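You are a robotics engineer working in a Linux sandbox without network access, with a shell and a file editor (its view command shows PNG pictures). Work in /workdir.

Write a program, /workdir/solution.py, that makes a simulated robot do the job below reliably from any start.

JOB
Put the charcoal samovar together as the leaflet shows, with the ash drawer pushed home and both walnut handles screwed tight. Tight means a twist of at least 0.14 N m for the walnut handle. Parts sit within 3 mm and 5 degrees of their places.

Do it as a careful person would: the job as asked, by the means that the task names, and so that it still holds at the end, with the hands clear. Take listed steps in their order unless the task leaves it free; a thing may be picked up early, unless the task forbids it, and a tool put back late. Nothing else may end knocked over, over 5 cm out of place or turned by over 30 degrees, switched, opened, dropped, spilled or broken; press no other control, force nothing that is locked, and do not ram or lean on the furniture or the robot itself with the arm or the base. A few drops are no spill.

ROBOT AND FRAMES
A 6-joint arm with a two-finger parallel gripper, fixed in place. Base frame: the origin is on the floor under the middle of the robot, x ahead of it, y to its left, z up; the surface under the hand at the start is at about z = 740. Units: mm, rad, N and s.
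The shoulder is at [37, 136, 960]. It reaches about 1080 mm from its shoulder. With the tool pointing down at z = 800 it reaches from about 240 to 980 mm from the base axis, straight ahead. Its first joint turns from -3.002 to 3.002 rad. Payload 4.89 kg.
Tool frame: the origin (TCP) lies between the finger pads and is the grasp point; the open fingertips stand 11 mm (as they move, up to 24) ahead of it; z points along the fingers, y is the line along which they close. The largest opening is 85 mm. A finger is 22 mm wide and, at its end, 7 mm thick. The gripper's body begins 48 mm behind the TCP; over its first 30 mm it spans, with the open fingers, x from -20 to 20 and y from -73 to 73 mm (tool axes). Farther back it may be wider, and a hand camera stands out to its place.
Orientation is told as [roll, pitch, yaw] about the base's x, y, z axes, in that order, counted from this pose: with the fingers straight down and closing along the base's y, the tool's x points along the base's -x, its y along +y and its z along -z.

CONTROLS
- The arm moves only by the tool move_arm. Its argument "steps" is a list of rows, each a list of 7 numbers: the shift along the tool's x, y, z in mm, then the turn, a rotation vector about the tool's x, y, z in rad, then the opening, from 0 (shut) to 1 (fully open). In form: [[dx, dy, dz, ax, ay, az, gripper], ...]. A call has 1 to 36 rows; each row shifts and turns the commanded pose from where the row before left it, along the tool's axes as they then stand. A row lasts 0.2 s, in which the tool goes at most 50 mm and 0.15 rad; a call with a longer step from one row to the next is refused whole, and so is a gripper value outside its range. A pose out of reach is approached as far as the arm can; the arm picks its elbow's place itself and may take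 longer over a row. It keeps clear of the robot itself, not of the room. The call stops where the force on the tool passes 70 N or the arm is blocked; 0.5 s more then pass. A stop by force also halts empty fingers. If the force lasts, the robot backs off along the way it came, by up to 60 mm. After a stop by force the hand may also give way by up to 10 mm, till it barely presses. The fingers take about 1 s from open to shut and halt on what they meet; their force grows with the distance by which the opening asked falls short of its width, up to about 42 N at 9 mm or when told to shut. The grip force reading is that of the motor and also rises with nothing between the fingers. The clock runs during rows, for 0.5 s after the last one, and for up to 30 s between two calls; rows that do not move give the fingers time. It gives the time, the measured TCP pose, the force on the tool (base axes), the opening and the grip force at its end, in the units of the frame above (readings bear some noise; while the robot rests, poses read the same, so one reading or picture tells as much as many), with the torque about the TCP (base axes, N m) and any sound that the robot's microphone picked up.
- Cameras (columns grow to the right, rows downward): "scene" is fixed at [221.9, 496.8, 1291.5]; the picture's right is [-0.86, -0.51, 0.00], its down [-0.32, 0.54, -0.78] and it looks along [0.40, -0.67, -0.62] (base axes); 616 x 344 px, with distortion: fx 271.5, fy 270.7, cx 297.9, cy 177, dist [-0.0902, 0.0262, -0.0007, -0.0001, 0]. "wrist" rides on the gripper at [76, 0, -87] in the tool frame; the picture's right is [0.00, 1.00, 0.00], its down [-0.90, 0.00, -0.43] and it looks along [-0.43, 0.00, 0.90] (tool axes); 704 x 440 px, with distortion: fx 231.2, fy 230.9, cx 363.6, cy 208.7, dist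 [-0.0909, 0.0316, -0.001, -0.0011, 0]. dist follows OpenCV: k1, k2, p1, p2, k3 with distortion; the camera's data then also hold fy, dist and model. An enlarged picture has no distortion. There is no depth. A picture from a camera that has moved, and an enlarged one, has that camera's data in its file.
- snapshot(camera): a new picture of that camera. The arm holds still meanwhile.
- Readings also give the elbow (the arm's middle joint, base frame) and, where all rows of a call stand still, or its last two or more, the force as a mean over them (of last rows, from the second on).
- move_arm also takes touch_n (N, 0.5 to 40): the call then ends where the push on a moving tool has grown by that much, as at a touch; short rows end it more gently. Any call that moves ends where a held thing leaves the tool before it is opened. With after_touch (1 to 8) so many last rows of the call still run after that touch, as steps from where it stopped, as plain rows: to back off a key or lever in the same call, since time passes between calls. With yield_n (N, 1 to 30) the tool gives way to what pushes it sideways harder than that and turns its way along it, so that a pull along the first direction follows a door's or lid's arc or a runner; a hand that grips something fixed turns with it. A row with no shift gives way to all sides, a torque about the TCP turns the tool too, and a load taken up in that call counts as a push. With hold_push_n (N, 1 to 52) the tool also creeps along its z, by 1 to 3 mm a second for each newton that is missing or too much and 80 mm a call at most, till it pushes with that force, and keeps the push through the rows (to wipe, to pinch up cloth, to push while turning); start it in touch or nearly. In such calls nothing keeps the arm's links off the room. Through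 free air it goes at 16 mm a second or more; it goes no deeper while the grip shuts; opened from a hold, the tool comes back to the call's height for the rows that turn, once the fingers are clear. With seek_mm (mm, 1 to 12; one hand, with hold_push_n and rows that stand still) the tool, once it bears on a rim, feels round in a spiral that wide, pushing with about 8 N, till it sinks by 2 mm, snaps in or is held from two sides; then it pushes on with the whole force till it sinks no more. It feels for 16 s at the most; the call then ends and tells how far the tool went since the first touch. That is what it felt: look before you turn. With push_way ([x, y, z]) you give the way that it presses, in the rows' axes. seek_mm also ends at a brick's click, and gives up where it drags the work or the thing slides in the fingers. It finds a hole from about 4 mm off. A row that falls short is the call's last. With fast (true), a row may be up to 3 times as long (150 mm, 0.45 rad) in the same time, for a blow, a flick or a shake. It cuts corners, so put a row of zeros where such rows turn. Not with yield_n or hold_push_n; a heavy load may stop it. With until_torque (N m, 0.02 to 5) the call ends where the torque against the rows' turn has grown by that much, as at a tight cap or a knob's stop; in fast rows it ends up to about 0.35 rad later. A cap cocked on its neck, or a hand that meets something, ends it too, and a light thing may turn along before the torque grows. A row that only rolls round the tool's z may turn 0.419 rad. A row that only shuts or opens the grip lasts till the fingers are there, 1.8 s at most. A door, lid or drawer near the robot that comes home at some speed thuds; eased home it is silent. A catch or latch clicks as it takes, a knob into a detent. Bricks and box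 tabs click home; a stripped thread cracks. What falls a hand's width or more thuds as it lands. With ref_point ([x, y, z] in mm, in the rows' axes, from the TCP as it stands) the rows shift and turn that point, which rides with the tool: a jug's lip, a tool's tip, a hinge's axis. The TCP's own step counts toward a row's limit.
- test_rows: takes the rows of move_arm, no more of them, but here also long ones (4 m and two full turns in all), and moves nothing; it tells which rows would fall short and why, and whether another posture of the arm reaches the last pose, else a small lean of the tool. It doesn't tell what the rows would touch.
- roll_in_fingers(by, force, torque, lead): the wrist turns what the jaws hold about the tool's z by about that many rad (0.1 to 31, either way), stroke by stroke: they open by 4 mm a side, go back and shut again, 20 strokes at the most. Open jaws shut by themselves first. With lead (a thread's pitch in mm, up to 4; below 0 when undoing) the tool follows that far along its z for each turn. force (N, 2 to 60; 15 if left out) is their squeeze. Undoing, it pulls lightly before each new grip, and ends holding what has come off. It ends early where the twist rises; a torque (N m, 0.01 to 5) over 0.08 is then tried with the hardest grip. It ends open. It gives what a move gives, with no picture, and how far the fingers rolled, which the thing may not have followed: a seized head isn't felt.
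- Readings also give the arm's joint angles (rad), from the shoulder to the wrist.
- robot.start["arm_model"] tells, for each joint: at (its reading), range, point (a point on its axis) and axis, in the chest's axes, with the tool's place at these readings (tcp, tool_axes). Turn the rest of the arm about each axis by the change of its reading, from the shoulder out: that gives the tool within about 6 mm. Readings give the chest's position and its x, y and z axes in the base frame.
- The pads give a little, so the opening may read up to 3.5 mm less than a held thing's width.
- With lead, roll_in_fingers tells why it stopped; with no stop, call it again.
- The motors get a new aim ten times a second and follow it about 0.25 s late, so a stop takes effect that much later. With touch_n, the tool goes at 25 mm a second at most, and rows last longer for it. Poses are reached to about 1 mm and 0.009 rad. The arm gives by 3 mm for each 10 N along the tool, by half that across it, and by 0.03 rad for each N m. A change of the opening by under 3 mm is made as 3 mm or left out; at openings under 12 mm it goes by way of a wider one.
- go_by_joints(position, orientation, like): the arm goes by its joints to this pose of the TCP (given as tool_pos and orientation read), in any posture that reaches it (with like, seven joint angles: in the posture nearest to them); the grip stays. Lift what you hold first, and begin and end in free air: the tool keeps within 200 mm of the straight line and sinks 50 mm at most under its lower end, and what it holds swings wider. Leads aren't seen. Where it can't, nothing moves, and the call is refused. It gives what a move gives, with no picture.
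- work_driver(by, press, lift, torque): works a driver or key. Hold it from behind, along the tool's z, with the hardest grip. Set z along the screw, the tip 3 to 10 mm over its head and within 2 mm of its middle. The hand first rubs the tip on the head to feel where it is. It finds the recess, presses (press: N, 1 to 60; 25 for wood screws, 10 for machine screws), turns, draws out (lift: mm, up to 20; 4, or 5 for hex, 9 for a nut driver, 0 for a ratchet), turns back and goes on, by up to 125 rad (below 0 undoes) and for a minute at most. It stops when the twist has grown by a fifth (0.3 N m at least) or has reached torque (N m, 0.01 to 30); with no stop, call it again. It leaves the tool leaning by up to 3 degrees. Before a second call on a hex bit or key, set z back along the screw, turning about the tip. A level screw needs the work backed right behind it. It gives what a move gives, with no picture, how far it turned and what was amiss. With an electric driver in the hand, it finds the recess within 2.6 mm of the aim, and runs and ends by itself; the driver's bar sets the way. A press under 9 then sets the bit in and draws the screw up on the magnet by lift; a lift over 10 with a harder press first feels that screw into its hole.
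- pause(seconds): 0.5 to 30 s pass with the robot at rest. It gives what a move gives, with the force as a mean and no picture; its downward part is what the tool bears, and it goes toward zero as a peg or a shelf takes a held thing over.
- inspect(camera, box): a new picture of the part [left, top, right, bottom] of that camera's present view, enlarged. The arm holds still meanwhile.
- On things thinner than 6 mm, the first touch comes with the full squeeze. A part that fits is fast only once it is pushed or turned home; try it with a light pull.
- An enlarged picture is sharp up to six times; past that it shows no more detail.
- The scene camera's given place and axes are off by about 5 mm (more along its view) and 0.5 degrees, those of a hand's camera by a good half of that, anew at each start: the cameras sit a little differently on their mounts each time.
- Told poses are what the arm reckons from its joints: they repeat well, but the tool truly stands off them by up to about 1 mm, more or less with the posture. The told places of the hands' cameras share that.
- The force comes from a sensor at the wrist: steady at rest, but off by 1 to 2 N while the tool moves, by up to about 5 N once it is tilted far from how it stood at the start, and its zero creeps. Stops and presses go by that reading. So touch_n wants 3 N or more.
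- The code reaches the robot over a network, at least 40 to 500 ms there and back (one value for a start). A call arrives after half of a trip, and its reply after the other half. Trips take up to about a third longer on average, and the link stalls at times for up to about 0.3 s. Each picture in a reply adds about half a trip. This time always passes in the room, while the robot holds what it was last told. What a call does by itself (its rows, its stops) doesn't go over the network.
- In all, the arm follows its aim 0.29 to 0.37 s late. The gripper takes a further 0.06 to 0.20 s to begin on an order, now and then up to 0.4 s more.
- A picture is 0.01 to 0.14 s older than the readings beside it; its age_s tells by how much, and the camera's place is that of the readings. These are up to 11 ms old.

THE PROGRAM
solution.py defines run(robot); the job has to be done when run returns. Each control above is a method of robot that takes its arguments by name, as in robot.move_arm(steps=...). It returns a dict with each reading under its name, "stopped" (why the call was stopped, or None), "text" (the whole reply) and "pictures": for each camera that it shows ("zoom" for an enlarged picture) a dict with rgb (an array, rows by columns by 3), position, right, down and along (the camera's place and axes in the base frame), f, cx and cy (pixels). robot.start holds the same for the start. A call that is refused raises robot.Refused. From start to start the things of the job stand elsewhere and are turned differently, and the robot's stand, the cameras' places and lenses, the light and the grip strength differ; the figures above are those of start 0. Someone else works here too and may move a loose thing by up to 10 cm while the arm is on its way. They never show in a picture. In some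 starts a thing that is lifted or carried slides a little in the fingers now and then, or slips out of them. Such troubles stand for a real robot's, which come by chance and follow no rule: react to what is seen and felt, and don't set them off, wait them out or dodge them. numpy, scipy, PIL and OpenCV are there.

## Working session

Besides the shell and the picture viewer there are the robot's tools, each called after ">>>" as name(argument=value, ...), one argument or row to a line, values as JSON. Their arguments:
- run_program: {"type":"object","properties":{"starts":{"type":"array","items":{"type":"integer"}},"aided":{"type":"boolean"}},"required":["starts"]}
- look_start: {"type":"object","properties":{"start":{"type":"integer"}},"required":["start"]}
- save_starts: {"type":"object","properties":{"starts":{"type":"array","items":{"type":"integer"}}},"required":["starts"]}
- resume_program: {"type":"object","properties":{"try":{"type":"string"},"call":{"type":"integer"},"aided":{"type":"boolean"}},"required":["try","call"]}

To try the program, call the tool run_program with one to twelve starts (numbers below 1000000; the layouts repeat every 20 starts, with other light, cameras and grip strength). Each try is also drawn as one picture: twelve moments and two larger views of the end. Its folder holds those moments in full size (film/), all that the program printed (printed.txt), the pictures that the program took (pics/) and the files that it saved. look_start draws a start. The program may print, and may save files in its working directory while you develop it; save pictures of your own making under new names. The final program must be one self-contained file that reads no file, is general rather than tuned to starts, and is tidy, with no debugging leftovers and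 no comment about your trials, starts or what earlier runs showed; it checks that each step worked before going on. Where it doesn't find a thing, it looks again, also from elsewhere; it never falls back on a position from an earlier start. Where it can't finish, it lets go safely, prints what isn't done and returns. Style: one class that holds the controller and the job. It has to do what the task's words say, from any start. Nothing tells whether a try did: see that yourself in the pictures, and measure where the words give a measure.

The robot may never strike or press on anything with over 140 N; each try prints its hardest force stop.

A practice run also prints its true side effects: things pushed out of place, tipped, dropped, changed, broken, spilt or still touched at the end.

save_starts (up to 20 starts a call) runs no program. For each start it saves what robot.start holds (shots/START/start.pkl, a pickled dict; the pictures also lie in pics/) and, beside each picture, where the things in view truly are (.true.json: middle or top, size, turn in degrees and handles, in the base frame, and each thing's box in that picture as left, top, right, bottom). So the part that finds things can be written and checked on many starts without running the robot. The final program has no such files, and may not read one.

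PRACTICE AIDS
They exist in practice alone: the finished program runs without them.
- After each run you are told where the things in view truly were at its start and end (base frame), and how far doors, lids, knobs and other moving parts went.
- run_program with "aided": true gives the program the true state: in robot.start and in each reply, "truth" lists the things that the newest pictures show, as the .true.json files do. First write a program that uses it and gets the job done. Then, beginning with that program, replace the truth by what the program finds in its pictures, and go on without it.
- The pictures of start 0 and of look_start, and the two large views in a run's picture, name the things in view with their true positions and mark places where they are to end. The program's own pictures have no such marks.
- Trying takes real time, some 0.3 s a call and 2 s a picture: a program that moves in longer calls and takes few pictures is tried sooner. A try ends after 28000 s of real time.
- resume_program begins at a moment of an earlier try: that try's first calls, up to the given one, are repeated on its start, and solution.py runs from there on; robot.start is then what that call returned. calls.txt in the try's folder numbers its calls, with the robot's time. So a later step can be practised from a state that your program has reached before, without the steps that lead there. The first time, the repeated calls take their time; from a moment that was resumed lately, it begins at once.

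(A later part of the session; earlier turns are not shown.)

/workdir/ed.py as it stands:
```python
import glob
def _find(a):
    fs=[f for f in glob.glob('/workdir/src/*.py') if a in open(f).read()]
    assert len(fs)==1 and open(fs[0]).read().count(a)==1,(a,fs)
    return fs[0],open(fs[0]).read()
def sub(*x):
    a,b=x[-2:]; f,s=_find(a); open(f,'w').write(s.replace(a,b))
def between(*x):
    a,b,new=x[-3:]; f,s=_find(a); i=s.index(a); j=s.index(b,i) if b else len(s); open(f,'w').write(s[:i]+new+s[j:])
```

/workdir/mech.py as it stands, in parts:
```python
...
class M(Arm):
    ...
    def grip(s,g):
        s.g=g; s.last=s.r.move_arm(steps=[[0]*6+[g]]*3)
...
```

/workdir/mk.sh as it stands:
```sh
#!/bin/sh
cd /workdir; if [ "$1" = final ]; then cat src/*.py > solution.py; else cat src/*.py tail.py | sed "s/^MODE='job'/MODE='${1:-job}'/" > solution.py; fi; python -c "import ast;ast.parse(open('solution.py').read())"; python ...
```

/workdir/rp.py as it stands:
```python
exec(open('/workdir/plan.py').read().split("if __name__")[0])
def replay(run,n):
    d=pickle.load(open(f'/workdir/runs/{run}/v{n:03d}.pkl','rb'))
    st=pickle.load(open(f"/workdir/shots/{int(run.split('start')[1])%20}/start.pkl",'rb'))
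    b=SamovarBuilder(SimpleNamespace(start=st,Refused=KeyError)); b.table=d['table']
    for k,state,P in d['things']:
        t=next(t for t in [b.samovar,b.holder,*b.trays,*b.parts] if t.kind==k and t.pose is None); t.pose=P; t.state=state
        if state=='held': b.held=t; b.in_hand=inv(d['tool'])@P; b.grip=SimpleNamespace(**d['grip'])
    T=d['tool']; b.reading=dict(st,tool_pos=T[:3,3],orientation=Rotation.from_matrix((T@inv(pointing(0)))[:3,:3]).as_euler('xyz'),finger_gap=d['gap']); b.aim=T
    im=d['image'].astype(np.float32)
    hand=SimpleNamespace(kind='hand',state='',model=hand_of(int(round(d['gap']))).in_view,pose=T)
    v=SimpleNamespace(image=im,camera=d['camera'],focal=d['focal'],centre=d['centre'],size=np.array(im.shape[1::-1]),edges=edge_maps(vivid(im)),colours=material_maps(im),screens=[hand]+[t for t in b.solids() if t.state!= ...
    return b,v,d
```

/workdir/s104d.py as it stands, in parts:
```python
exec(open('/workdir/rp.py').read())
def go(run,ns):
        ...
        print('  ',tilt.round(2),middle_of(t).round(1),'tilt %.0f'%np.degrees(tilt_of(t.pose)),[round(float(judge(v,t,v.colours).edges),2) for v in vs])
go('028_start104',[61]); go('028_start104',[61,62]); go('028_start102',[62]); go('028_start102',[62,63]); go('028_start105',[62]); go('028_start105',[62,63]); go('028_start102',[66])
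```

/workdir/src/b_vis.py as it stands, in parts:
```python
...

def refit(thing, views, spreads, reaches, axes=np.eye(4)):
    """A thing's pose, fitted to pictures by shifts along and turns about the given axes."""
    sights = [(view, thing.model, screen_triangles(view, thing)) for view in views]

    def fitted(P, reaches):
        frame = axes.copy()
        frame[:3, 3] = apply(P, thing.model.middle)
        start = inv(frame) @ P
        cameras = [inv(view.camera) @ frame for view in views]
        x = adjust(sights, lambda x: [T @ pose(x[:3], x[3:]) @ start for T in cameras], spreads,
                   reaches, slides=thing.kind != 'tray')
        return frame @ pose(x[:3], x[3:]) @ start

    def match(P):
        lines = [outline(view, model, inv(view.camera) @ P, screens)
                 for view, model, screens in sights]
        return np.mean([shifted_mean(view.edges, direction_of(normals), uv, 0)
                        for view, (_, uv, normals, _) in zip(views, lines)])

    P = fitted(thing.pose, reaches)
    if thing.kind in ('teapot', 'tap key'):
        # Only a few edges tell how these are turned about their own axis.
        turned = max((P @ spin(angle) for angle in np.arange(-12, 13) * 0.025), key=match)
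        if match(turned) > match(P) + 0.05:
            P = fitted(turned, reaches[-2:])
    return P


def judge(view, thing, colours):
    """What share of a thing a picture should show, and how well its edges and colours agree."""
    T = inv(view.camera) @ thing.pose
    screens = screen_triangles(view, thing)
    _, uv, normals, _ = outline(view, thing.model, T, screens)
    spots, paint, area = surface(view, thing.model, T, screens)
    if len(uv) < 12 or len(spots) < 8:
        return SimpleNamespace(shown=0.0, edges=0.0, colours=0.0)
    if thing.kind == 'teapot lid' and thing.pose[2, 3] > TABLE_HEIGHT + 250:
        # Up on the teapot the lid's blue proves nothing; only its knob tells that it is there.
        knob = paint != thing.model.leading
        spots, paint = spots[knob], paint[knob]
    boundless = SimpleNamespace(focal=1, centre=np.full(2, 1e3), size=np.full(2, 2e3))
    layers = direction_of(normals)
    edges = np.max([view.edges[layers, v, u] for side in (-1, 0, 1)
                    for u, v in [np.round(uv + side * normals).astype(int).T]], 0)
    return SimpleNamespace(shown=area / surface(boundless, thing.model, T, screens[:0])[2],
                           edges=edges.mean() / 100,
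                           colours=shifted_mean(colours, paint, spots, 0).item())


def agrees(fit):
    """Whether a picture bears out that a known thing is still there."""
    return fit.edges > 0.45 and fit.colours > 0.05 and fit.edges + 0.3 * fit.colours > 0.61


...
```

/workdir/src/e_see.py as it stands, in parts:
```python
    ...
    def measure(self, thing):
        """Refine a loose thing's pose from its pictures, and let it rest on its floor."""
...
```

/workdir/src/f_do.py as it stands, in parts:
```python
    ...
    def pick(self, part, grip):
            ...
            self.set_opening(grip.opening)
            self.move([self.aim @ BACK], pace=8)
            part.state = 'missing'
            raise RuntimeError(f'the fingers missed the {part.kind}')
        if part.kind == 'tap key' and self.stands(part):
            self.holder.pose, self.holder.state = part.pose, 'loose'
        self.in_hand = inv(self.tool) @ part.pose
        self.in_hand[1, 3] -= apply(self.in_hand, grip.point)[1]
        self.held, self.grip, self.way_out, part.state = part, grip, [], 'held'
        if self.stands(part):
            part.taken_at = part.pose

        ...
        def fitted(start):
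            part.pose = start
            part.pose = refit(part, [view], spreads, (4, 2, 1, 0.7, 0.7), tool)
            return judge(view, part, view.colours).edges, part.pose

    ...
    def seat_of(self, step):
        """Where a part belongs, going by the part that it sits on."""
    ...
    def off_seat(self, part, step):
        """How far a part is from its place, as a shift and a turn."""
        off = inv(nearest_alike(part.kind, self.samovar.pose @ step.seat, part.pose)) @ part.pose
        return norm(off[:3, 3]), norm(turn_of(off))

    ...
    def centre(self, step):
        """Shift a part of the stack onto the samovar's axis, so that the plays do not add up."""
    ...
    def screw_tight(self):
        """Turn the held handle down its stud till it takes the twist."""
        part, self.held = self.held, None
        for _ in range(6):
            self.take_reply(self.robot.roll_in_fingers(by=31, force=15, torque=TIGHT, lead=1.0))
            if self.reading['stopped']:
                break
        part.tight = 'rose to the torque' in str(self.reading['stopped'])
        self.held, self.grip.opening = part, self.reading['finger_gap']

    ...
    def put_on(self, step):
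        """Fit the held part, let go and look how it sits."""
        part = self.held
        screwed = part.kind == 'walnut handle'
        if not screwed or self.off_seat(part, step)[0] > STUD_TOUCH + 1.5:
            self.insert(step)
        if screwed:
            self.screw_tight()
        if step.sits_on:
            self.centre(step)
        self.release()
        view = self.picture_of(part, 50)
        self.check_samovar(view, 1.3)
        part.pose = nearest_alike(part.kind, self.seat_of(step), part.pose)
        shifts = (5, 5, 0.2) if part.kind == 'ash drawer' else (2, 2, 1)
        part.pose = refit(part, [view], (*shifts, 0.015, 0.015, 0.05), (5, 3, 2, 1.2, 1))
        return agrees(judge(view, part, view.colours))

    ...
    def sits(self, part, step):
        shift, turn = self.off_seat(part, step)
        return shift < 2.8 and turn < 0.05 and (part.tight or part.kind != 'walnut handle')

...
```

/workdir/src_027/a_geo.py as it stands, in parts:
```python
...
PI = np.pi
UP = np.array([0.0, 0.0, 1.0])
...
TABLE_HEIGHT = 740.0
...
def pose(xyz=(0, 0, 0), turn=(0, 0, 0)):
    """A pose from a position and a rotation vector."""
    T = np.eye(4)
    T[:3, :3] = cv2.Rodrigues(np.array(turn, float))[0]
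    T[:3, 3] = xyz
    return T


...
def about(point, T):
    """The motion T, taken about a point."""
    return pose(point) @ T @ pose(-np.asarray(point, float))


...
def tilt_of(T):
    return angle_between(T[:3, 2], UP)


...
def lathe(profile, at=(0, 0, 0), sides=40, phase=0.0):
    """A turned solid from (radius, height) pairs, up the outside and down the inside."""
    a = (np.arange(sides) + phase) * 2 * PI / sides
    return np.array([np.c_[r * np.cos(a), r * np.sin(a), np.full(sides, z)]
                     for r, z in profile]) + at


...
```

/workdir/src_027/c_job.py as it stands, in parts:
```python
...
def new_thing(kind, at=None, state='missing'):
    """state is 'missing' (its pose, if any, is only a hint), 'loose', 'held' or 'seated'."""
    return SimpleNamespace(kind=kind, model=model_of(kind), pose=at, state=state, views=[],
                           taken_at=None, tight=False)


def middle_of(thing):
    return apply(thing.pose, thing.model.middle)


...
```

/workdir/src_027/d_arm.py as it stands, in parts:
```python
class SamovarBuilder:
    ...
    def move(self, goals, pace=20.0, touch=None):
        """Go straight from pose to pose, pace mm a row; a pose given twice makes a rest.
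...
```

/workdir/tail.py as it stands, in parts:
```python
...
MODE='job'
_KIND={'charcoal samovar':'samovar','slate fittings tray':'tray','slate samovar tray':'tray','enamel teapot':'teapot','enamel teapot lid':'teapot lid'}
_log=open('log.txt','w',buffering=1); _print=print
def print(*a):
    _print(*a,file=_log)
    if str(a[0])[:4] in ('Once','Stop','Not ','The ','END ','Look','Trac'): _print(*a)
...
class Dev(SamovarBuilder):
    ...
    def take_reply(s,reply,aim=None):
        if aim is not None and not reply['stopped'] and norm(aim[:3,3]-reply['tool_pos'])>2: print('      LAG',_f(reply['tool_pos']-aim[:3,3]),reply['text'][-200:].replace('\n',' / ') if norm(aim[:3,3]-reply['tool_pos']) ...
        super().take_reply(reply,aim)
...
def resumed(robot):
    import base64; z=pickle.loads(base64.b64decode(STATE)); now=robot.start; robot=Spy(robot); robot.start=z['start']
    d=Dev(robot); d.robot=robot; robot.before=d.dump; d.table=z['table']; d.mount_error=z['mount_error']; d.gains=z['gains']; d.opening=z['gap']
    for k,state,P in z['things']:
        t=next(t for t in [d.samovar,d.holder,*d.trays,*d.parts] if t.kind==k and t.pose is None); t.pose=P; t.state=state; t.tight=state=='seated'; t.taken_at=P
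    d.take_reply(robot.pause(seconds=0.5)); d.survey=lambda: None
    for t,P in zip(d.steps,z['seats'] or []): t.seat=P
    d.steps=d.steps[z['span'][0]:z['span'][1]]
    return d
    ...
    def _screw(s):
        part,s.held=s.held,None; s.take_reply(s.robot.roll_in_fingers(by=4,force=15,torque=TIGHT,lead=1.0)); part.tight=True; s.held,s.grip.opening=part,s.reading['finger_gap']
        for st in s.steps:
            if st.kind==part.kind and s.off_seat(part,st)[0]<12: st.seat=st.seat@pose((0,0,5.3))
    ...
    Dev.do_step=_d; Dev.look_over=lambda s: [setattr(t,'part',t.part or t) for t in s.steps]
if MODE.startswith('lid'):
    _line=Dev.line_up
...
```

```bash
cd /workdir; python - <<'E'
from ed import *
sub('''            P = fitted(turned, reaches[-2:])
    return P
''','''            P = fitted(turned, reaches[-2:])
    if is_lid_on_teapot(thing):
        # The teapot's rim can pass for the edge of a lid that lies askew on it.
        tipped = max((fitted(P @ about(28 * UP, pose(turn=tilt)), reaches)
                      for tilt in lathe([(0.25, 0)], sides=6)[0]), key=match)
        if match(tipped) > match(P) + 0.05:
            P = tipped
    return P
''')
sub('''def refit(thing, views, spreads, reaches, axes=np.eye(4)):
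''','''def is_lid_on_teapot(thing):
    return (thing.kind == 'teapot lid' and thing.state != 'held'
            and thing.pose[2, 3] > TABLE_HEIGHT + 250)


def refit(thing, views, spreads, reaches, axes=np.eye(4)):
''')
sub('''    if thing.kind == 'teapot lid' and thing.pose[2, 3] > TABLE_HEIGHT + 250:
        # Up on the teapot the lid's blue proves nothing; only its knob tells that it is there.
''','''    if is_lid_on_teapot(thing):
        # Blue on blue proves nothing; only the knob tells that the lid is there.
''')
sub('''    """state is 'missing' (its pose, if any, is only a hint), 'loose', 'held' or 'seated'."""
''','''    """state is 'missing' (its pose, if any, is only a hint), 'loose', 'held' or 'seated'; home
    tells that the hand has felt it go all the way in."""
''')
sub('taken_at=None, tight=False)','taken_at=None, home=False)')
sub("        part.tight = 'rose to the torque' in str(self.reading['stopped'])\n","        part.home = 'rose to the torque' in str(self.reading['stopped'])\n")
sub('''        self.held, self.grip, self.way_out, part.state = part, grip, [], 'held'
''','''        self.held, self.grip, self.way_out = part, grip, []
        part.state, part.home = 'held', False
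''')
sub('''            self.screw_tight()
        if step.sits_on:
            self.centre(step)
''','''            self.screw_tight()
        else:
            if step.sits_on:
                self.centre(step)
            part.home = True
''')
sub("        return shift < 2.8 and turn < 0.05 and (part.tight or part.kind != 'walnut handle')","        return part.home and shift < 2.8 and turn < 0.05")
E
sed -i 's/t\.tight=/t.home=/; s/part\.tight=/part.home=/' tail.py; grep -n "tight" src/*.py tail.py | cut -c1-140
cat > s104e.py <<'E'
exec(open('/workdir/rp.py').read())
def go(run,ns):
    vs=[]; t=None; out=''
    for n in ns:
        b,v,d=replay(run,n); v.screens=[t for t in v.screens if t.kind!='teapot lid']; step=b.steps[9]
        t=t or new_thing('teapot lid',b.seat_of(step),'loose'); t.views=t.views[-1:]+[v]; t0=time.time(); b.measure(t); f=judge(v,t,v.colours)
        out+=f' | {middle_of(t).round(1)} tilt {np.degrees(tilt_of(t.pose)):.0f} e{f.edges:.2f} c{f.colours:.2f} {time.time()-t0:.1f}s'
    tr=[x for x in d['truth'] or [] if 'teapot lid' in x['name']]
    print(run,ns,'truth',tr and (tr[0]['centre'],tr[0]['tilt']),out)
go('028_start104',[61,62]); go('028_start102',[62,63,64]); go('028_start105',[62,63])
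b=None
import re
for l in open('/tmp/s105b.txt'):
    run,n,w,st=l.split()[:4]
    if st=='loose' or w=='open':
        b,v,d=replay(run,int(n)); step=b.steps[9]; t=b.parts[9]; t.state='loose'; t.pose=b.seat_of(step)
        t.pose=refit(t,[v],(2,2,1,.015,.015,.05),(5,3,2,1.2,1)); f=judge(v,t,v.colours)
        print(run,n,w,np.round(b.off_seat(t,step),3),'e%.2f c%.2f'%(f.edges,f.colours),agrees(f))
E
python s104e.py; grep -n "picture\|SEATED" runs/028_start103/log.txt | tail -6
```

```text
src/f_do.py:382:    def screw_tight(self):
src/f_do.py:425:            self.screw_tight()
tail.py:108:    Dev.screw_tight=_screw
028_start104 [61, 62] truth ([845.0, -119.0, 1033.0], 15)  | [ 845.6 -120.  1032.8] tilt 15 e0.84 c0.40 0.2s | [ 845.3 -120.2 1033.2] tilt 14 e0.85 c0.43 0.6s
028_start102 [62, 63, 64] truth ([845.0, -72.0, 1033.0], 16)  | [ 845.6  -71.8 1032.3] tilt 16 e0.80 c0.62 0.2s | [ 844.   -71.6 1035.2] tilt 15 e0.81 c0.52 0.6s | [ 844.3  -71.4 1034. ] tilt 16 e0.79 c0.57 0.7s
028_start105 [62, 63] truth ([693.0, -70.0, 1030.0], 0)  | [ 693.5  -68.8 1029.8] tilt 0 e0.73 c0.33 0.2s | [ 693.6  -68.9 1029.1] tilt 1 e0.71 c0.32 0.6s
018_start42 54 THERE [1.094 0.002] e0.81 c0.55 True
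018_start44 58 THERE [1.404 0.004] e0.77 c0.53 True
018_start45 62 THERE [1.511 0.003] e0.80 c0.54 True
018_start47 63 THERE [2.011 0.003] e0.79 c0.50 True
018_start49 59 THERE [0.489 0.002] e0.79 c0.51 True
018_start51 57 THERE [0.455 0.003] e0.79 c0.61 True
018_start53 74 THERE [1.267 0.004] e0.79 c0.49 True
018_start59 75 THERE [1.976 0.002] e0.84 c0.50 True
019_start12 55 open [0.118 0.016] e0.50 c0.00 False
019_start12 60 open [1.73  0.009] e0.59 c0.00 False
019_start12 88 THERE [0.763 0.002] e0.77 c0.56 True
019_start14 60 open [0.246 0.005] e0.78 c0.62 True
019_start14 65 open [0.392 0.003] e0.81 c0.56 True
019_start16 41 THERE [0.629 0.006] e0.78 c0.53 True
019_start17 52 THERE [0.816 0.002] e0.78 c0.47 True
019_start2 40 THERE [0.816 0.004] e0.80 c0.47 True
019_start4 44 THERE [0.502 0.002] e0.80 c0.57 True
019_start5 58 THERE [0.409 0.005] e0.79 c0.48 True
019_start7 53 THERE [0.479 0.003] e0.85 c0.56 True
020_start39 56 THERE [2.095e+00 1.000e-03] e0.80 c0.51 True
020_start50 62 THERE [0.565 0.002] e0.80 c0.48 True
020_start54 61 THERE [0.199 0.002] e0.78 c0.46 True
020_start55 62 THERE [0.423 0.005] e0.74 c0.41 True
020_start56 58 THERE [0.448 0.001] e0.81 c0.58 True
020_start57 56 THERE [0.634 0.002] e0.82 c0.51 True
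020_start58 62 THERE [0.414 0.004] e0.79 c0.47 True
369:   #244 picture 60 f=387
372:   #246 picture 61 f=483
375:   #248 picture 62 f=485
376:SEATED True teapot lid off [0.4, 0.2, -0.5] [-0.004 -0.009  0.   ]
380:   #251 picture 63 f=381
384:   #254 picture 64 f=380
```

```bash
cd /workdir; python - <<'E'
s=open('tail.py').read()
i=s.index("if MODE.startswith('lid'):")
s=s[:i]+'''if MODE.startswith('seat'):
    _line=Dev.line_up
    def _l(s,step):
        if not getattr(s.held,'dropped',False):
            s.held.dropped=True; g=np.random.default_rng(int(abs(s.mount_error[2,3])*1e4)+s.np); a=g.uniform(0,2*PI); r=g.choice([0.5,1.5,3.0,5.0])
            if step.kind=='ash drawer': r=0
            s.move([pose((r*np.cos(a),r*np.sin(a),0))@s.aim],pace=4); print('Once DROP',step.kind,r)
            s.take_reply(dict(s.robot.move_arm(steps=[[0]*6+[min((s.grip.width+14)/85,1)]]*2),stopped='the held thing left the tool'))
        return _line(s,step)
    Dev.line_up=_l
'''
open('tail.py','w').write(s)
E
./mk.sh seat
```

```text
(no output)
```

>>> run_program(
  starts=[104,100,107,29],
  aided=true,
)

```text
start 104: the program ran to its end; ended at 2095 s after 553 calls; force stops 0; side effects: none; picture: runs/029_start104/film.png
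truly, at the start (base frame, mm): ash drawer middle [570.0, -409.0, 756.0], turned -90.0 degrees; drip bowl middle [564.0, 259.0, 758.0], turned -87.0 degrees; fire pipe middle [730.0, -485.0, 811.0], turned -90.0 degrees; tank lid middle [695.0, 229.0, 765.0], turned -87.0 degrees; pierced crown middle [728.0, -335.0, 761.0], turned -90.0 degrees; enamel teapot middle [585.0, 123.0, 778.0], turned -87.0 degrees; enamel teapot lid middle [718.0, 97.0, 759.0], turned -87.0 degrees; tap key middle [650.0, -495.0, 772.0], turned -90.0 degrees; walnut handle middle [650.0, -330.0, 766.0], turned 90.0 degrees; walnut handle middle [705.0, -434.0, 757.0], turned 24.0 degrees; slate fittings tray middle [650.0, -410.0, 752.0], turned -90.0 degrees
truly, at the end (base frame, mm): ash drawer middle [814.0, -150.0, 764.0], turned -135.0 degrees; drip bowl middle [717.0, -120.0, 766.0], turned 142.0 degrees; tank lid middle [844.0, -119.0, 905.0], turned 5.0 degrees; pierced crown middle [843.0, -120.0, 943.0], turned -90.0 degrees; enamel teapot middle [842.0, -119.0, 987.0], turned -90.0 degrees; enamel teapot lid middle [843.0, -119.0, 1030.0], turned -82.0 degrees; tap key middle [747.0, -119.0, 843.0], turned 90.0 degrees; walnut handle middle [844.0, -227.0, 880.0], turned 179.0 degrees; walnut handle middle [843.0, -11.0, 880.0], turned 134.0 degrees; charcoal samovar middle [801.0, -119.0, 815.0], turned -90.0 degrees; slate fittings tray middle [650.0, -410.0, 752.0], turned -90.0 degrees
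Once DROP ash drawer 0
Once more: the ash drawer slipped.
Once DROP drip bowl 5.0
Once more: the drip bowl slipped.
Once DROP tap key 3.0
Once more: the tap key slipped.
Once DROP walnut handle 5.0
Once more: the walnut handle slipped.
Once DROP walnut handle 5.0
Once more: the walnut handle slipped.
Once DROP fire pipe 0.5
Once more: the fire pipe slipped.
Once DROP tank lid 0.5
Once more: the tank lid slipped.
Once DROP pierced crown 1.5
Once more: the pierced crown slipped.
Once DROP teapot 3.0
Once more: the teapot slipped.
Once DROP teapot lid 0.5
Once more: the teapot lid slipped.
The samovar is put together.
END clock 2093.9 cpu 526.503860588 MB 299

start 100: the program ran to its end; ended at 1829 s after 473 calls; force stops 0; side effects: none; picture: runs/029_start100/film.png
truly, at the start (base frame, mm): ash drawer middle [418.0, -296.0, 756.0], turned -95.0 degrees; drip bowl middle [405.0, 360.0, 758.0], turned -91.0 degrees; fire pipe middle [571.0, -385.0, 811.0], turned -95.0 degrees; tank lid middle [534.0, 321.0, 765.0], turned -91.0 degrees; pierced crown middle [582.0, -235.0, 761.0], turned -95.0 degrees; enamel teapot middle [417.0, 222.0, 778.0], turned -91.0 degrees; enamel teapot lid middle [548.0, 188.0, 759.0], turned -91.0 degrees; tap key middle [490.0, -388.0, 772.0], turned -95.0 degrees; walnut handle middle [504.0, -224.0, 766.0], turned 85.0 degrees; walnut handle middle [468.0, -275.0, 757.0], turned -83.0 degrees; charcoal samovar middle [651.0, -20.0, 815.0], turned -90.0 degrees; slate samovar tray middle [489.0, 274.0, 747.0], turned -91.0 degrees
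truly, at the end (base frame, mm): ash drawer middle [663.0, -49.0, 764.0], turned -135.0 degrees; drip bowl middle [566.0, -20.0, 766.0], turned -109.0 degrees; tank lid middle [693.0, -20.0, 905.0], turned -116.0 degrees; pierced crown middle [694.0, -20.0, 943.0], turned -90.0 degrees; enamel teapot middle [693.0, -20.0, 987.0], turned -90.0 degrees; enamel teapot lid middle [693.0, -20.0, 1030.0], turned -91.0 degrees; tap key middle [597.0, -20.0, 843.0], turned -90.0 degrees; walnut handle middle [693.0, -128.0, 880.0], turned 37.0 degrees; walnut handle middle [693.0, 88.0, 880.0], turned -37.0 degrees; charcoal samovar middle [651.0, -20.0, 815.0], turned -90.0 degrees; slate fittings tray middle [498.0, -303.0, 752.0], turned -95.0 degrees
Once DROP ash drawer 0
Once more: the ash drawer slipped.
Once DROP drip bowl 0.5
Once more: the drip bowl slipped.
Once DROP tap key 3.0
Once more: the tap key slipped.
Once DROP walnut handle 1.5
Once more: the walnut handle slipped.
Once DROP walnut handle 0.5
Once more: the walnut handle slipped.
Once DROP fire pipe 3.0
Once more: the fire pipe slipped.
Once DROP tank lid 5.0
Once more: the tank lid slipped.
Once DROP pierced crown 1.5
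Once more: the pierced crown slipped.
Once DROP teapot 3.0
Once more: the teapot slipped.
Once DROP teapot lid 0.5
Once more: the teapot lid slipped.
The samovar is put together.
END clock 1829.1 cpu 533.793648758 MB 304

start 107: the program ran to its end; ended at 2481 s after 552 calls; force stops 0; side effects: none; picture: runs/029_start107/film.png
truly, at the start (base frame, mm): ash drawer middle [470.0, -409.0, 756.0], turned -90.0 degrees; drip bowl middle [480.0, 257.0, 758.0], turned -95.0 degrees; fire pipe middle [630.0, -485.0, 811.0], turned -90.0 degrees; tank lid middle [605.0, 209.0, 765.0], turned -95.0 degrees; pierced crown middle [640.0, -395.0, 761.0], turned -176.0 degrees; enamel teapot middle [481.0, 119.0, 778.0], turned -95.0 degrees; enamel teapot lid middle [610.0, 75.0, 759.0], turned -95.0 degrees; tap key middle [550.0, -495.0, 772.0], turned -90.0 degrees; walnut handle middle [550.0, -330.0, 766.0], turned 90.0 degrees; walnut handle middle [536.0, -439.0, 757.0], turned -89.0 degrees; slate fittings tray middle [550.0, -410.0, 752.0], turned -90.0 degrees; charcoal samovar middle [701.0, -120.0, 815.0], turned -90.0 degrees
truly, at the end (base frame, mm): ash drawer middle [713.0, -150.0, 764.0], turned -135.0 degrees; drip bowl middle [616.0, -120.0, 766.0], turned -123.0 degrees; tank lid middle [742.0, -121.0, 905.0], turned -67.0 degrees; pierced crown middle [743.0, -120.0, 943.0], turned -172.0 degrees; enamel teapot middle [743.0, -119.0, 987.0], turned -150.0 degrees; enamel teapot lid middle [742.0, -119.0, 1030.0], turned -96.0 degrees; tap key middle [647.0, -120.0, 843.0], turned -90.0 degrees; walnut handle middle [743.0, -228.0, 880.0], turned 136.0 degrees; walnut handle middle [743.0, -12.0, 880.0], turned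 -142.0 degrees; charcoal samovar middle [701.0, -120.0, 815.0], turned -90.0 degrees
Once DROP ash drawer 0
Once more: the ash drawer slipped.
Once DROP drip bowl 3.0
Once more: the drip bowl slipped.
Once DROP tap key 0.5
Once more: the tap key slipped.
Once DROP walnut handle 0.5
Once more: the walnut handle slipped.
Once DROP walnut handle 3.0
Once more: the walnut handle slipped.
Once more: the fire pipe slipped.
Once DROP fire pipe 0.5
Once more: the fire pipe slipped.
Once DROP tank lid 0.5
Once more: the tank lid slipped.
Once DROP pierced crown 3.0
Once more: the pierced crown slipped.
Once more: the teapot slipped.
Once DROP teapot 3.0
Once more: the teapot slipped.
Once DROP teapot lid 1.5
Once more: the teapot lid slipped.
Once more: the teapot is not seen in its place.
Once more: there is no room to get at the teapot.
Once more: there is no room to get at the teapot.
Once more: there is no room to get at the teapot.
Once more: there is no room to get at the teapot.
Once more: there is no room to get at the teapot.
Once more: there is no room to get at the teapot.
Once more: there is no room to get at the teapot.
Once more: there is no room to get at the teapot.
Once more: there is no room to get at the teapot.
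Once more: there is no room to get at the teapot.
Once more: there is no room to get at the teapot.
Once more: there is no room to get at the teapot.
Once more: there is no room to get at the teapot.
Once more: there is no room to get at the teapot.
Stopped: the teapot could not be fitted.
Not done: teapot.
END clock 2480.7 cpu 6131.88459137 MB 306

start 29: the program ran to its end; ended at 3192 s after 932 calls; force stops 0; side effects: none; picture: runs/029_start29/film.png
truly, at the start (base frame, mm): ash drawer middle [428.0, -301.0, 756.0], turned -91.0 degrees; drip bowl middle [393.0, 338.0, 758.0], turned -82.0 degrees; fire pipe middle [587.0, -380.0, 811.0], turned -91.0 degrees; tank lid middle [526.0, 319.0, 765.0], turned -82.0 degrees; pierced crown middle [590.0, -265.0, 761.0], turned 85.0 degrees; enamel teapot middle [425.0, 204.0, 778.0], turned -82.0 degrees; enamel teapot lid middle [560.0, 189.0, 759.0], turned -82.0 degrees; tap key middle [507.0, -389.0, 772.0], turned -91.0 degrees; walnut handle middle [510.0, -224.0, 766.0], turned 89.0 degrees; walnut handle middle [470.0, -318.0, 757.0], turned -1.0 degrees; slate samovar tray middle [489.0, 265.0, 747.0], turned -82.0 degrees; charcoal samovar middle [651.0, -20.0, 815.0], turned -90.0 degrees
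truly, at the end (base frame, mm): ash drawer middle [674.0, -31.0, 764.0], turned -137.0 degrees; drip bowl middle [579.0, 2.0, 766.0], turned -113.0 degrees; tank lid middle [706.0, -2.0, 905.0], turned 5.0 degrees; pierced crown middle [705.0, -1.0, 943.0], turned 28.0 degrees; enamel teapot middle [705.0, -3.0, 987.0], turned -92.0 degrees; enamel teapot lid middle [705.0, -2.0, 1030.0], turned -84.0 degrees; tap key middle [609.0, 1.0, 843.0], turned 91.0 degrees; walnut handle middle [702.0, -110.0, 880.0], turned 136.0 degrees; walnut handle middle [708.0, 106.0, 880.0], turned 40.0 degrees; charcoal samovar middle [663.0, 0.0, 815.0], turned -92.0 degrees; slate fittings tray middle [508.0, -304.0, 752.0], turned -91.0 degrees
Once DROP ash drawer 0
Once more: the ash drawer slipped.
Once more: the ash drawer lies otherwise than it seemed.
Once more: the ash drawer does not go in.
Once more: the ash drawer does not go in.
Once more: the ash drawer does not go in.
Once more: the ash drawer does not go in.
Once more: the ash drawer does not go in.
Once more: the ash drawer is not seen to sit right.
Once DROP drip bowl 1.5
Once more: the drip bowl slipped.
Once DROP tap key 5.0
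Once more: the tap key slipped.
Once DROP walnut handle 0.5
Once more: the walnut handle slipped.
Once DROP walnut handle 1.5
Once more: the walnut handle slipped.
Once DROP fire pipe 3.0
Once more: the fire pipe slipped.
Once DROP tank lid 0.5
Once more: the tank lid slipped.
Once DROP pierced crown 5.0
Once more: the pierced crown slipped.
Once DROP teapot 1.5
Once more: the teapot slipped.
Once DROP teapot lid 0.5
Once more: the teapot lid slipped.
The samovar is put together.
END clock 3192.0 cpu 979.584163035 MB 378
```

```bash
cd /workdir; cp final_027.py solution.py; L=runs/029_start107/log.txt; a=$(grep -n "the teapot slipped" $L | head -1 | cut -d: -f1); sed -n "$((a-12)),\$p" $L | grep -v "move_arm" | sed 's/cpu \([0-9.]*\) |.*\(teapot:[^|]*\).*/cpu \1 | \2/' | cut -c1-130 | head -90
```

```text
   #402 picture 108 f=483
PICK teapot [482.1, 119.8, 744.3] tilt 0.00 cost 0.08 open 74 [-0.09 -0.    0.  ] -> [-0. -0. -0.]
      cpu 0.4 | teapot:l s1.00 e0.78 c0.82 d[1.0, 0.1, 0.3] t0/0 
   #405 picture 109 f=441
      cpu 0.2 | teapot:l s1.00 e0.78 c0.84 d[1.5, -0.1, 0.3] t0/0 
Once more: the teapot slipped.
   #411 picture 110 f=386
      cpu 0.2 | amovar:l s0.48 e0.74 c0.90 d[0.5, 0.6, 2.2] t0/0 | tray:l s1.00 e0.91 c0.79 d[1.1, -0.4, 0.7] t0/0 | tray:l s0.19 
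   #413 picture 111 f=387
PICK teapot [538.0, 76.5, 759.5] tilt 0.68 cost 0.51 open 74 [ 1.44 -0.68  0.1 ] -> [ 1.57 -0.   -0.  ]
      cpu 13.5 | teapot:l s1.00 e0.61 c0.71 d[1.0, -0.8, 0.3] t39/42 
   #416 picture 112 f=438
      cpu 0.4 | teapot:l s1.00 e0.58 c0.78 d[0.8, 1.3, 0.2] t40/42 
Once DROP teapot 3.0
Once more: the teapot slipped.
   #425 picture 113 f=388
      cpu 0.2 | amovar:l s0.30 e0.77 c1.00 d[0.5, 0.6, 2.2] t0/0 | tray:l s0.34 e0.89 c0.79 d[1.1, -0.4, 0.7] t0/0 | tray:l s0.28 
   #427 picture 114 f=387
      cpu 11.0 | amovar:l s0.32 e0.76 c0.92 d[0.5, 0.6, 2.2] t0/0 | tray:l s0.63 e0.89 c0.82 d[8.1, 574.6, -4.3] t0/0 | drawer:s s
   #429 picture 115 f=387
      cpu 14.5 | amovar:l s0.32 e0.75 c0.98 d[0.5, 0.6, 2.2] t0/0 | holder:l s0.38 e0.77 c0.73  | tray:l s0.62 e0.86 c0.55 d[-6.4,
   #431 picture 116 f=387
      cpu 22.6 | amovar:l s0.17 e0.76 c0.92 d[0.5, 0.6, 2.2] t0/0 | tray:l s0.42 e0.85 c0.81  | tray:l s0.40 e0.87 c0.78  | p bowl
   #434 picture 117 f=387
      cpu 0.3 | amovar:l s0.43 e0.77 c0.98 d[0.5, 0.6, 2.2] t0/0 | tray:l s0.50 e0.89 c0.78 d[1.1, -0.4, 0.7] t0/0 | tray:l s0.18 
   #436 picture 118 f=385
      cpu 0.2 | amovar:l s0.31 e0.78 c1.00 d[0.5, 0.6, 2.2] t0/0 | tray:l s0.45 e0.90 c0.84  | tray:l s0.40 e0.87 c0.80  | drawer:
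   #438 picture 119 f=387
SEATED False teapot off [13.7, -6.5, 4.5] [-0.347 -0.234  1.048]
PICK teapot [757.6, -125.9, 958.1] tilt 0.40 cost 0.30 open 74 [-0.51 -0.17 -0.36] -> [-1.57 -0.   -0.  ]
      cpu 27.0 | teapot:l s1.00 e0.58 c0.70 d[2.3, 0.5, -1.3] t23/23 
   #441 picture 120 f=436
      cpu 0.7 | teapot:l s1.00 e0.66 c0.76 d[1.7, 0.6, -0.1] t23/23
   #446 picture 121 f=443
      in hand shift [0.7, 0.3, -0.5] turn [0.006 0.001 0.003]
      samovar True [0.0, 0.0, 0.0] 0.0
      cpu 0.3 | teapot:h s0.95 e0.64 c0.38 d[1.3, -0.6, -0.1] t0/0
   #448 picture 122 f=445
      in hand shift [-0.1, -0.1, -0.2] turn [-0.002 -0.001  0.005]
      samovar True [0.0, 0.0, 0.0] 0.0
      cpu 0.3 | teapot:h s0.95 e0.64 c0.38 d[1.0, -0.2, -0.0] t0/1
      push_home True off seat [0.2, 0.2, -0.3]
   #458 picture 123 f=317
      samovar True [0.0, 0.0, 0.0] 0.0
SEATED True teapot off [-0.3, 0.8, -0.8] [ 0.01   0.002 -0.02 ]
      cpu 0.4 | teapot:s s1.00 e0.66 c0.65 d[0.7, -0.7, -0.1] t1/0 
   #461 picture 124 f=483
PICK teapot lid [611.1, 75.2, 744.3] tilt 0.00 cost 0.06 open 38 [-0.03 -0.   -0.  ] -> [-0. -0. -0.]
      cpu 0.3 | amovar:l s0.32 e0.84 c1.00 d[0.5, 0.6, 2.2] t0/0 | tray:l s0.49 e0.94 c0.82 d[1.1, -0.4, 0.7] t0/0 | p bowl:s s0.2
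   #464 picture 125 f=751
      cpu 0.1 | tray:l s0.20 e0.95 c0.84 d[1.1, -0.4, 0.7] t0/0 | ot lid:l s1.00 e0.85 c0.78 d[1.2, 0.5, 0.4] t0/0
Once DROP teapot lid 1.5
Once more: the teapot lid slipped.
   #474 picture 126 f=440
      cpu 0.2 | teapot:s s0.14 e0.65 c0.39 d[0.7, -0.7, -0.1] t1/0
   #476 picture 127 f=438
      cpu 1.9 | teapot:s s0.20 e0.35 c0.65 d[0.7, -0.7, -0.1] t1/0
   #478 picture 128 f=439
      cpu 0.3 | teapot:s s0.14 e0.54 c0.32 d[0.7, -0.7, -0.1] t1/0
   #480 picture 129 f=434
      cpu 3.0 | teapot:s s1.00 e0.42 c0.61 d[0.7, -0.7, -0.1] t1/0
   #483 picture 130 f=387
      cpu 2.2 | amovar:l s0.48 e0.73 c0.96 d[0.5, 0.6, 2.2] t0/0 | tray:l s0.52 e0.90 c0.85 d[1.1, -0.4, 0.7] t0/0 | tray:l s0.17 
   #485 picture 131 f=483
      cpu 0.5 | teapot:s s0.59 e0.48 c0.53 d[0.7, -0.7, -0.1] t1/0 
   #487 picture 132 f=483
SEATED False teapot lid off [0.2, 1.1, -1.3] [ 0.005 -0.014 -0.   ]
PICK teapot lid [744.1, -118.3, 1014.9] tilt 0.01 cost 0.08 open 38 [-0.03  0.   -0.01] -> [-0. -0. -0.]
      cpu 1.3 | teapot:s s0.64 e0.47 c0.62 d[0.7, -0.7, -0.1] t1/0 
   #490 picture 133 f=755
      cpu 0.9 | teapot:s s0.58 e0.43 c0.57 d[0.7, -0.7, -0.1] t1/0 
   #497 picture 134 f=515
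      in hand shift [-0.1, 0.3, -0.1] turn [ 0.005 -0.002  0.   ]
      samovar True [0.0, 0.0, 0.0] 0.0
      cpu 0.2 | teapot:s s0.60 e0.42 c0.50 d[0.7, -0.7, -0.1] t1/0 
   #499 picture 135 f=514
      in hand shift [0.0, 0.1, 0.5] turn [0.001 0.    0.   ]
      samovar True [0.0, 0.0, 0.0] 0.0
      cpu 0.2 | teapot:s s0.60 e0.42 c0.50 d[0.7, -0.7, -0.1] t1/0 
      push_home True off seat [-0.2, 0.3, -1.1]
   #505 picture 136 f=500
      samovar True [0.0, 0.0, 0.0] 0.0
SEATED True teapot lid off [-0.9, 0.9, -0.5] [ 0.002 -0.001 -0.   ]
      cpu 0.4 | teapot:s s0.55 e0.44 c0.53 d[0.7, -0.7, -0.1] t1/0 
   #507 picture 137 f=379
      cpu 0.2 | teapot:s s0.81 e0.39 c0.53 d[0.7, -0.7, -0.1] t1/0 
   #509 picture 138 f=380
Once more: the teapot is not seen in its place.
      cpu 0.3 | amovar:l s0.44 e0.75 c0.95 d[0.5, 0.6, 2.2] t0/0 | tray:l s0.65 e0.91 c0.85 d[8.1, 574.6, -4.3] t0/0 | tray:l s0.1
   #511 picture 139 f=386
```

```bash
cd /workdir; L=runs/029_start29/log.txt; a=$(grep -n "DROP ash" $L | head -1 | cut -d: -f1); sed -n "$a,\$p" $L | sed 's/cpu \([0-9.]*\) |.*\(drawer:[^|]*\).*/cpu \1 | \2/' | cut -c1-170 | head -75
```

```text
Once DROP ash drawer 0
   #37 t135 move_arm n2  [574.9, -139.3, 784.8] [-0.009, -0.466, 0.787] F[-0.6, 0.0, 0.2] gap 29.7   
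Once more: the ash drawer slipped.
   #38 t139 move_arm n17  [556.2, -98.7, 1004.4] [0.004, -0.299, -0.002] F[0.1, -0.4, 0.0] gap 84.8   
   #39 picture 13 f=386
      cpu 0.2 | amovar:l s0.80 e0.83 c0.73 d[0.4, -0.1, 1.7] t0/0 | tray:l s0.33 e0.91 c0.76 d[-18.7, 569.2, -4.4] t0/0 | tray:l s0.43 e0.91 c0.74 d[0.9, -0.2, -4.4] t0/0
   #40 t143 move_arm n14  [573.5, -141.5, 1003.6] [0.0, -0.298, 0.798] F[-0.5, 0.5, 0.2] gap 84.8   
   #41 picture 14 f=387
PICK ash drawer [619.2, -100.3, 767.2] tilt 3.03 cost 2.49 open 38 [ 0.73  0.3  -0.3 ] -> [-0.    0.    1.26]
      cpu 30.4 | drawer:l s0.99 e0.78 c0.72 d[3.5, 1.4, -6.5] t174/12 
   #42 t177 move_arm n9  [563.3, -152.1, 972.4] [0.026, -0.417, 0.721] F[-0.4, 0.4, 0.8] gap 38.4   
   #43 t184 move_arm n33 {'touch_n': 8} [563.2, -151.4, 814.8] [0.026, -0.417, 0.729] F[-0.8, 0.2, 1.0] gap 38.4   
   #44 picture 15 f=506
Once more: the ash drawer lies otherwise than it seemed.
      cpu 0.2 | drawer:l s1.00 e0.63 c0.78 d[-1.4, -2.2, 1.2] t175/12
   #45 t189 move_arm n16  [589.6, -103.0, 944.0] [0.003, -0.304, -0.003] F[-0.5, -0.3, 0.2] gap 85.1   
   #46 picture 16 f=483
PICK ash drawer [615.3, -100.8, 774.4] tilt 3.03 cost 2.30 open 38 [ 0.74  0.33 -0.25] -> [-0.    0.    1.26]
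      cpu 49.8 | drawer:l s1.00 e0.77 c0.63 d[-0.8, 1.2, 0.6] t173/12 
   #47 t223 move_arm n14  [563.9, -154.1, 927.1] [0.07, -0.406, 0.731] F[-0.1, 0.5, 0.5] gap 38.4   
   #48 t229 move_arm n23 {'touch_n': 8} [563.0, -154.3, 821.7] [0.079, -0.403, 0.728] F[-0.2, 0.3, 1.0] gap 38.4   
   #49 picture 17 f=508
      cpu 0.2 | drawer:l s1.00 e0.68 c0.78 d[1.0, 0.5, -0.2] t171/12 
   #50 t231 move_arm n4  [569.9, -151.9, 804.2] [0.127, -0.421, 0.709] F[-0.6, 0.0, 1.1] gap 38.4   
   #51 t233 move_arm n8 {'touch_n': 6} [577.9, -140.3, 772.8] [0.124, -0.412, 0.719] F[-0.4, 0.5, 0.8] gap 38.4   
   #52 t235 move_arm n2  [577.9, -140.3, 772.8] [0.124, -0.412, 0.719] F[-0.4, 0.3, 1.4] gap 16.0   
   #53 t238 move_arm n9 {'touch_n': 12} [557.1, -162.8, 778.7] [0.124, -0.41, 0.719] F[-0.1, 0.4, -0.4] gap 16.0   
   #54 t244 move_arm n26  [466.9, -242.9, 920.4] [0.021, 1.26, 0.024] F[0.3, -1.2, -1.3] gap 16.0   
   #55 t247 move_arm n9 {'touch_n': 8} [465.7, -243.4, 881.4] [0.021, 1.26, 0.016] F[0.7, -0.9, -0.7] gap 16.0   
   #56 picture 18 f=829
      in hand shift [-3.5, 0.4, 1.0] turn [-0.011 -0.031 -0.   ]
      cpu 0.1 | drawer:h s0.88 e0.63 c0.57 d[0.1, 0.3, -4.5] t92/87
   #57 t248 move_arm n2  [468.6, -243.6, 884.8] [-0.018, 1.295, -0.012] F[0.4, -1.2, -1.7] gap 16.0   
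   #58 t251 move_arm n10 {'touch_n': 4} [469.0, -243.5, 859.4] [0.009, 1.293, 0.021] F[0.5, -1.1, 1.5] gap 16.0   
   #59 t253 move_arm n2  [469.1, -243.7, 858.5] [0.009, 1.293, 0.021] F[0.3, -1.3, -0.3] gap 37.5   
   #60 t256 move_arm n9  [516.5, -243.0, 872.5] [0.009, 1.293, 0.021] F[0.0, -1.3, -0.7] gap 37.5   
   #61 t261 move_arm n21  [426.4, -242.7, 982.6] [-0.002, -0.295, 0.002] F[0.1, -0.2, -0.2] gap 85.1   
   #62 picture 19 f=483
      cpu 0.4 | drawer:l s1.00 e0.61 c0.82 d[0.2, -0.3, -0.2] t91/90 
   #63 t265 move_arm n14  [434.3, -260.3, 985.7] [-0.003, -0.302, 0.799] F[-0.4, 0.6, 0.3] gap 85.1   
   #64 picture 20 f=482
PICK ash drawer [462.5, -242.4, 805.9] tilt 1.61 cost 1.80 open 38 [ 0.01  0.03 -0.82] -> [ 0.79 -0.56  0.56]
      cpu 36.1 | drawer:l s1.00 e0.64 c0.55 d[-1.3, 0.3, -0.0] t92/90 
   #65 t300 move_arm n15  [397.4, -245.3, 925.8] [0.033, -0.822, -0.007] F[0.0, -0.5, 0.1] gap 38.4   
   #66 t302 move_arm n6 {'touch_n': 8} [396.4, -245.4, 901.8] [0.023, -0.819, 0.001] F[0.3, 0.0, 0.3] gap 38.4   
   #67 picture 21 f=450
      cpu 0.3 | drawer:l s1.00 e0.54 c0.87 d[-0.4, 0.3, -0.1] t91/90 
   #68 t304 move_arm n4  [410.8, -243.4, 893.3] [0.011, -0.815, -0.007] F[0.0, 0.2, 0.2] gap 38.4   
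   #69 t307 move_arm n9 {'touch_n': 6} [435.3, -243.6, 868.0] [0.016, -0.806, -0.019] F[-0.1, -0.3, 0.3] gap 38.4   
   #70 t309 move_arm n2  [435.4, -243.6, 868.1] [0.021, -0.799, -0.022] F[0.1, -0.1, 0.4] gap 16.0   
   #71 t314 move_arm n22  [489.1, 23.7, 797.0] [-0.012, 0.794, 0.766] F[0.6, -1.6, -0.4] gap 16.0   
   #72 t316 move_arm n3 {'touch_n': 8} [488.4, 24.1, 788.6] [0.0, 0.796, 0.784] F[0.7, -1.1, -0.6] gap 16.0   
   #73 picture 22 f=506
      in hand shift [-0.7, -0.7, 0.2] turn [-0.005  0.051  0.003]
      cpu 0.2 | drawer:h s1.00 e0.59 c0.43 d[1.1, -0.6, -0.8] t3/179
   #74 t317 move_arm n2  [486.6, 23.3, 792.9] [0.0, 0.738, 0.784] F[0.5, -1.1, -1.0] gap 16.0   
   #75 t320 move_arm n10 {'touch_n': 4} [486.4, 24.5, 770.8] [0.002, 0.742, 0.785] F[0.1, -1.3, 0.0] gap 16.0  stopped in row 10: the force on the tool changed by as much
   #76 t322 move_arm n2  [486.5, 24.6, 770.9] [0.0, 0.74, 0.784] F[0.3, -1.2, -0.4] gap 37.5   
   #77 t324 move_arm n9  [510.0, 48.0, 807.8] [0.0, 0.74, 0.784] F[0.3, -1.3, -0.7] gap 37.5   
   #78 t329 move_arm n19  [419.6, -18.9, 932.1] [0.002, -0.302, 0.002] F[0.3, 0.1, 0.4] gap 85.1   
   #79 picture 23 f=481
      cpu 0.2 | drawer:l s1.00 e0.63 c0.43 d[2.1, -1.1, -0.1] t0/180 
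   #80 t333 move_arm n14  [428.0, -37.4, 932.0] [0.0, -0.297, 0.796] F[-0.1, 0.7, -0.1] gap 85.1   
   #81 picture 24 f=482
PICK ash drawer [443.8, -19.7, 740.0] tilt 0.00 cost 1.13 open 38 [-2.35 -0.34  0.33] -> [ 0.79  0.33 -0.33]
      cpu 3.5 | drawer:l s1.00 e0.54 c0.50 d[1.2, -0.4, -0.2] t0/180 
   #82 t345 move_arm n32  [499.8, 37.8, 927.3] [0.002, -0.469, -2.341] F[-0.1, -1.0, -0.3] gap 37.5   
   #83 t351 move_arm n24 {'touch_n': 8} [499.8, 38.2, 815.7] [0.0, -0.471, -2.349] F[-0.5, -0.7, 0.3] gap 37.5   
   #84 picture 25 f=524
      cpu 0.1 | drawer:l s1.00 e0.58 c0.47 d[-0.2, -1.4, -0.1] t0/180 
   #85 t353 move_arm n4  [494.6, 32.3, 801.5] [0.0, -0.471, -2.349] F[-0.1, -0.6, 0.2] gap 37.5   
   #86 t356 move_arm n9 {'touch_n': 6} [483.1, 20.5, 770.5] [0.0, -0.471, -2.358] F[0.1, -0.2, 0.4] gap 37.5   
   #87 t357 move_arm n2  [483.1, 20.5, 770.6] [0.0, -0.471, -2.358] F[0.0, -0.1, 0.5] gap 16.0   
   #88 t365 move_arm n33  [550.2, -164.3, 944.9] [0.002, -0.464, 0.782] F[-0.9, 0.6, 0.1] gap 16.0   
   #89 t372 move_arm n33 {'touch_n': 8} [549.2, -166.2, 786.1] [-0.003, -0.476, 0.784] F[-0.4, 0.8, 0.5] gap 16.0   
```

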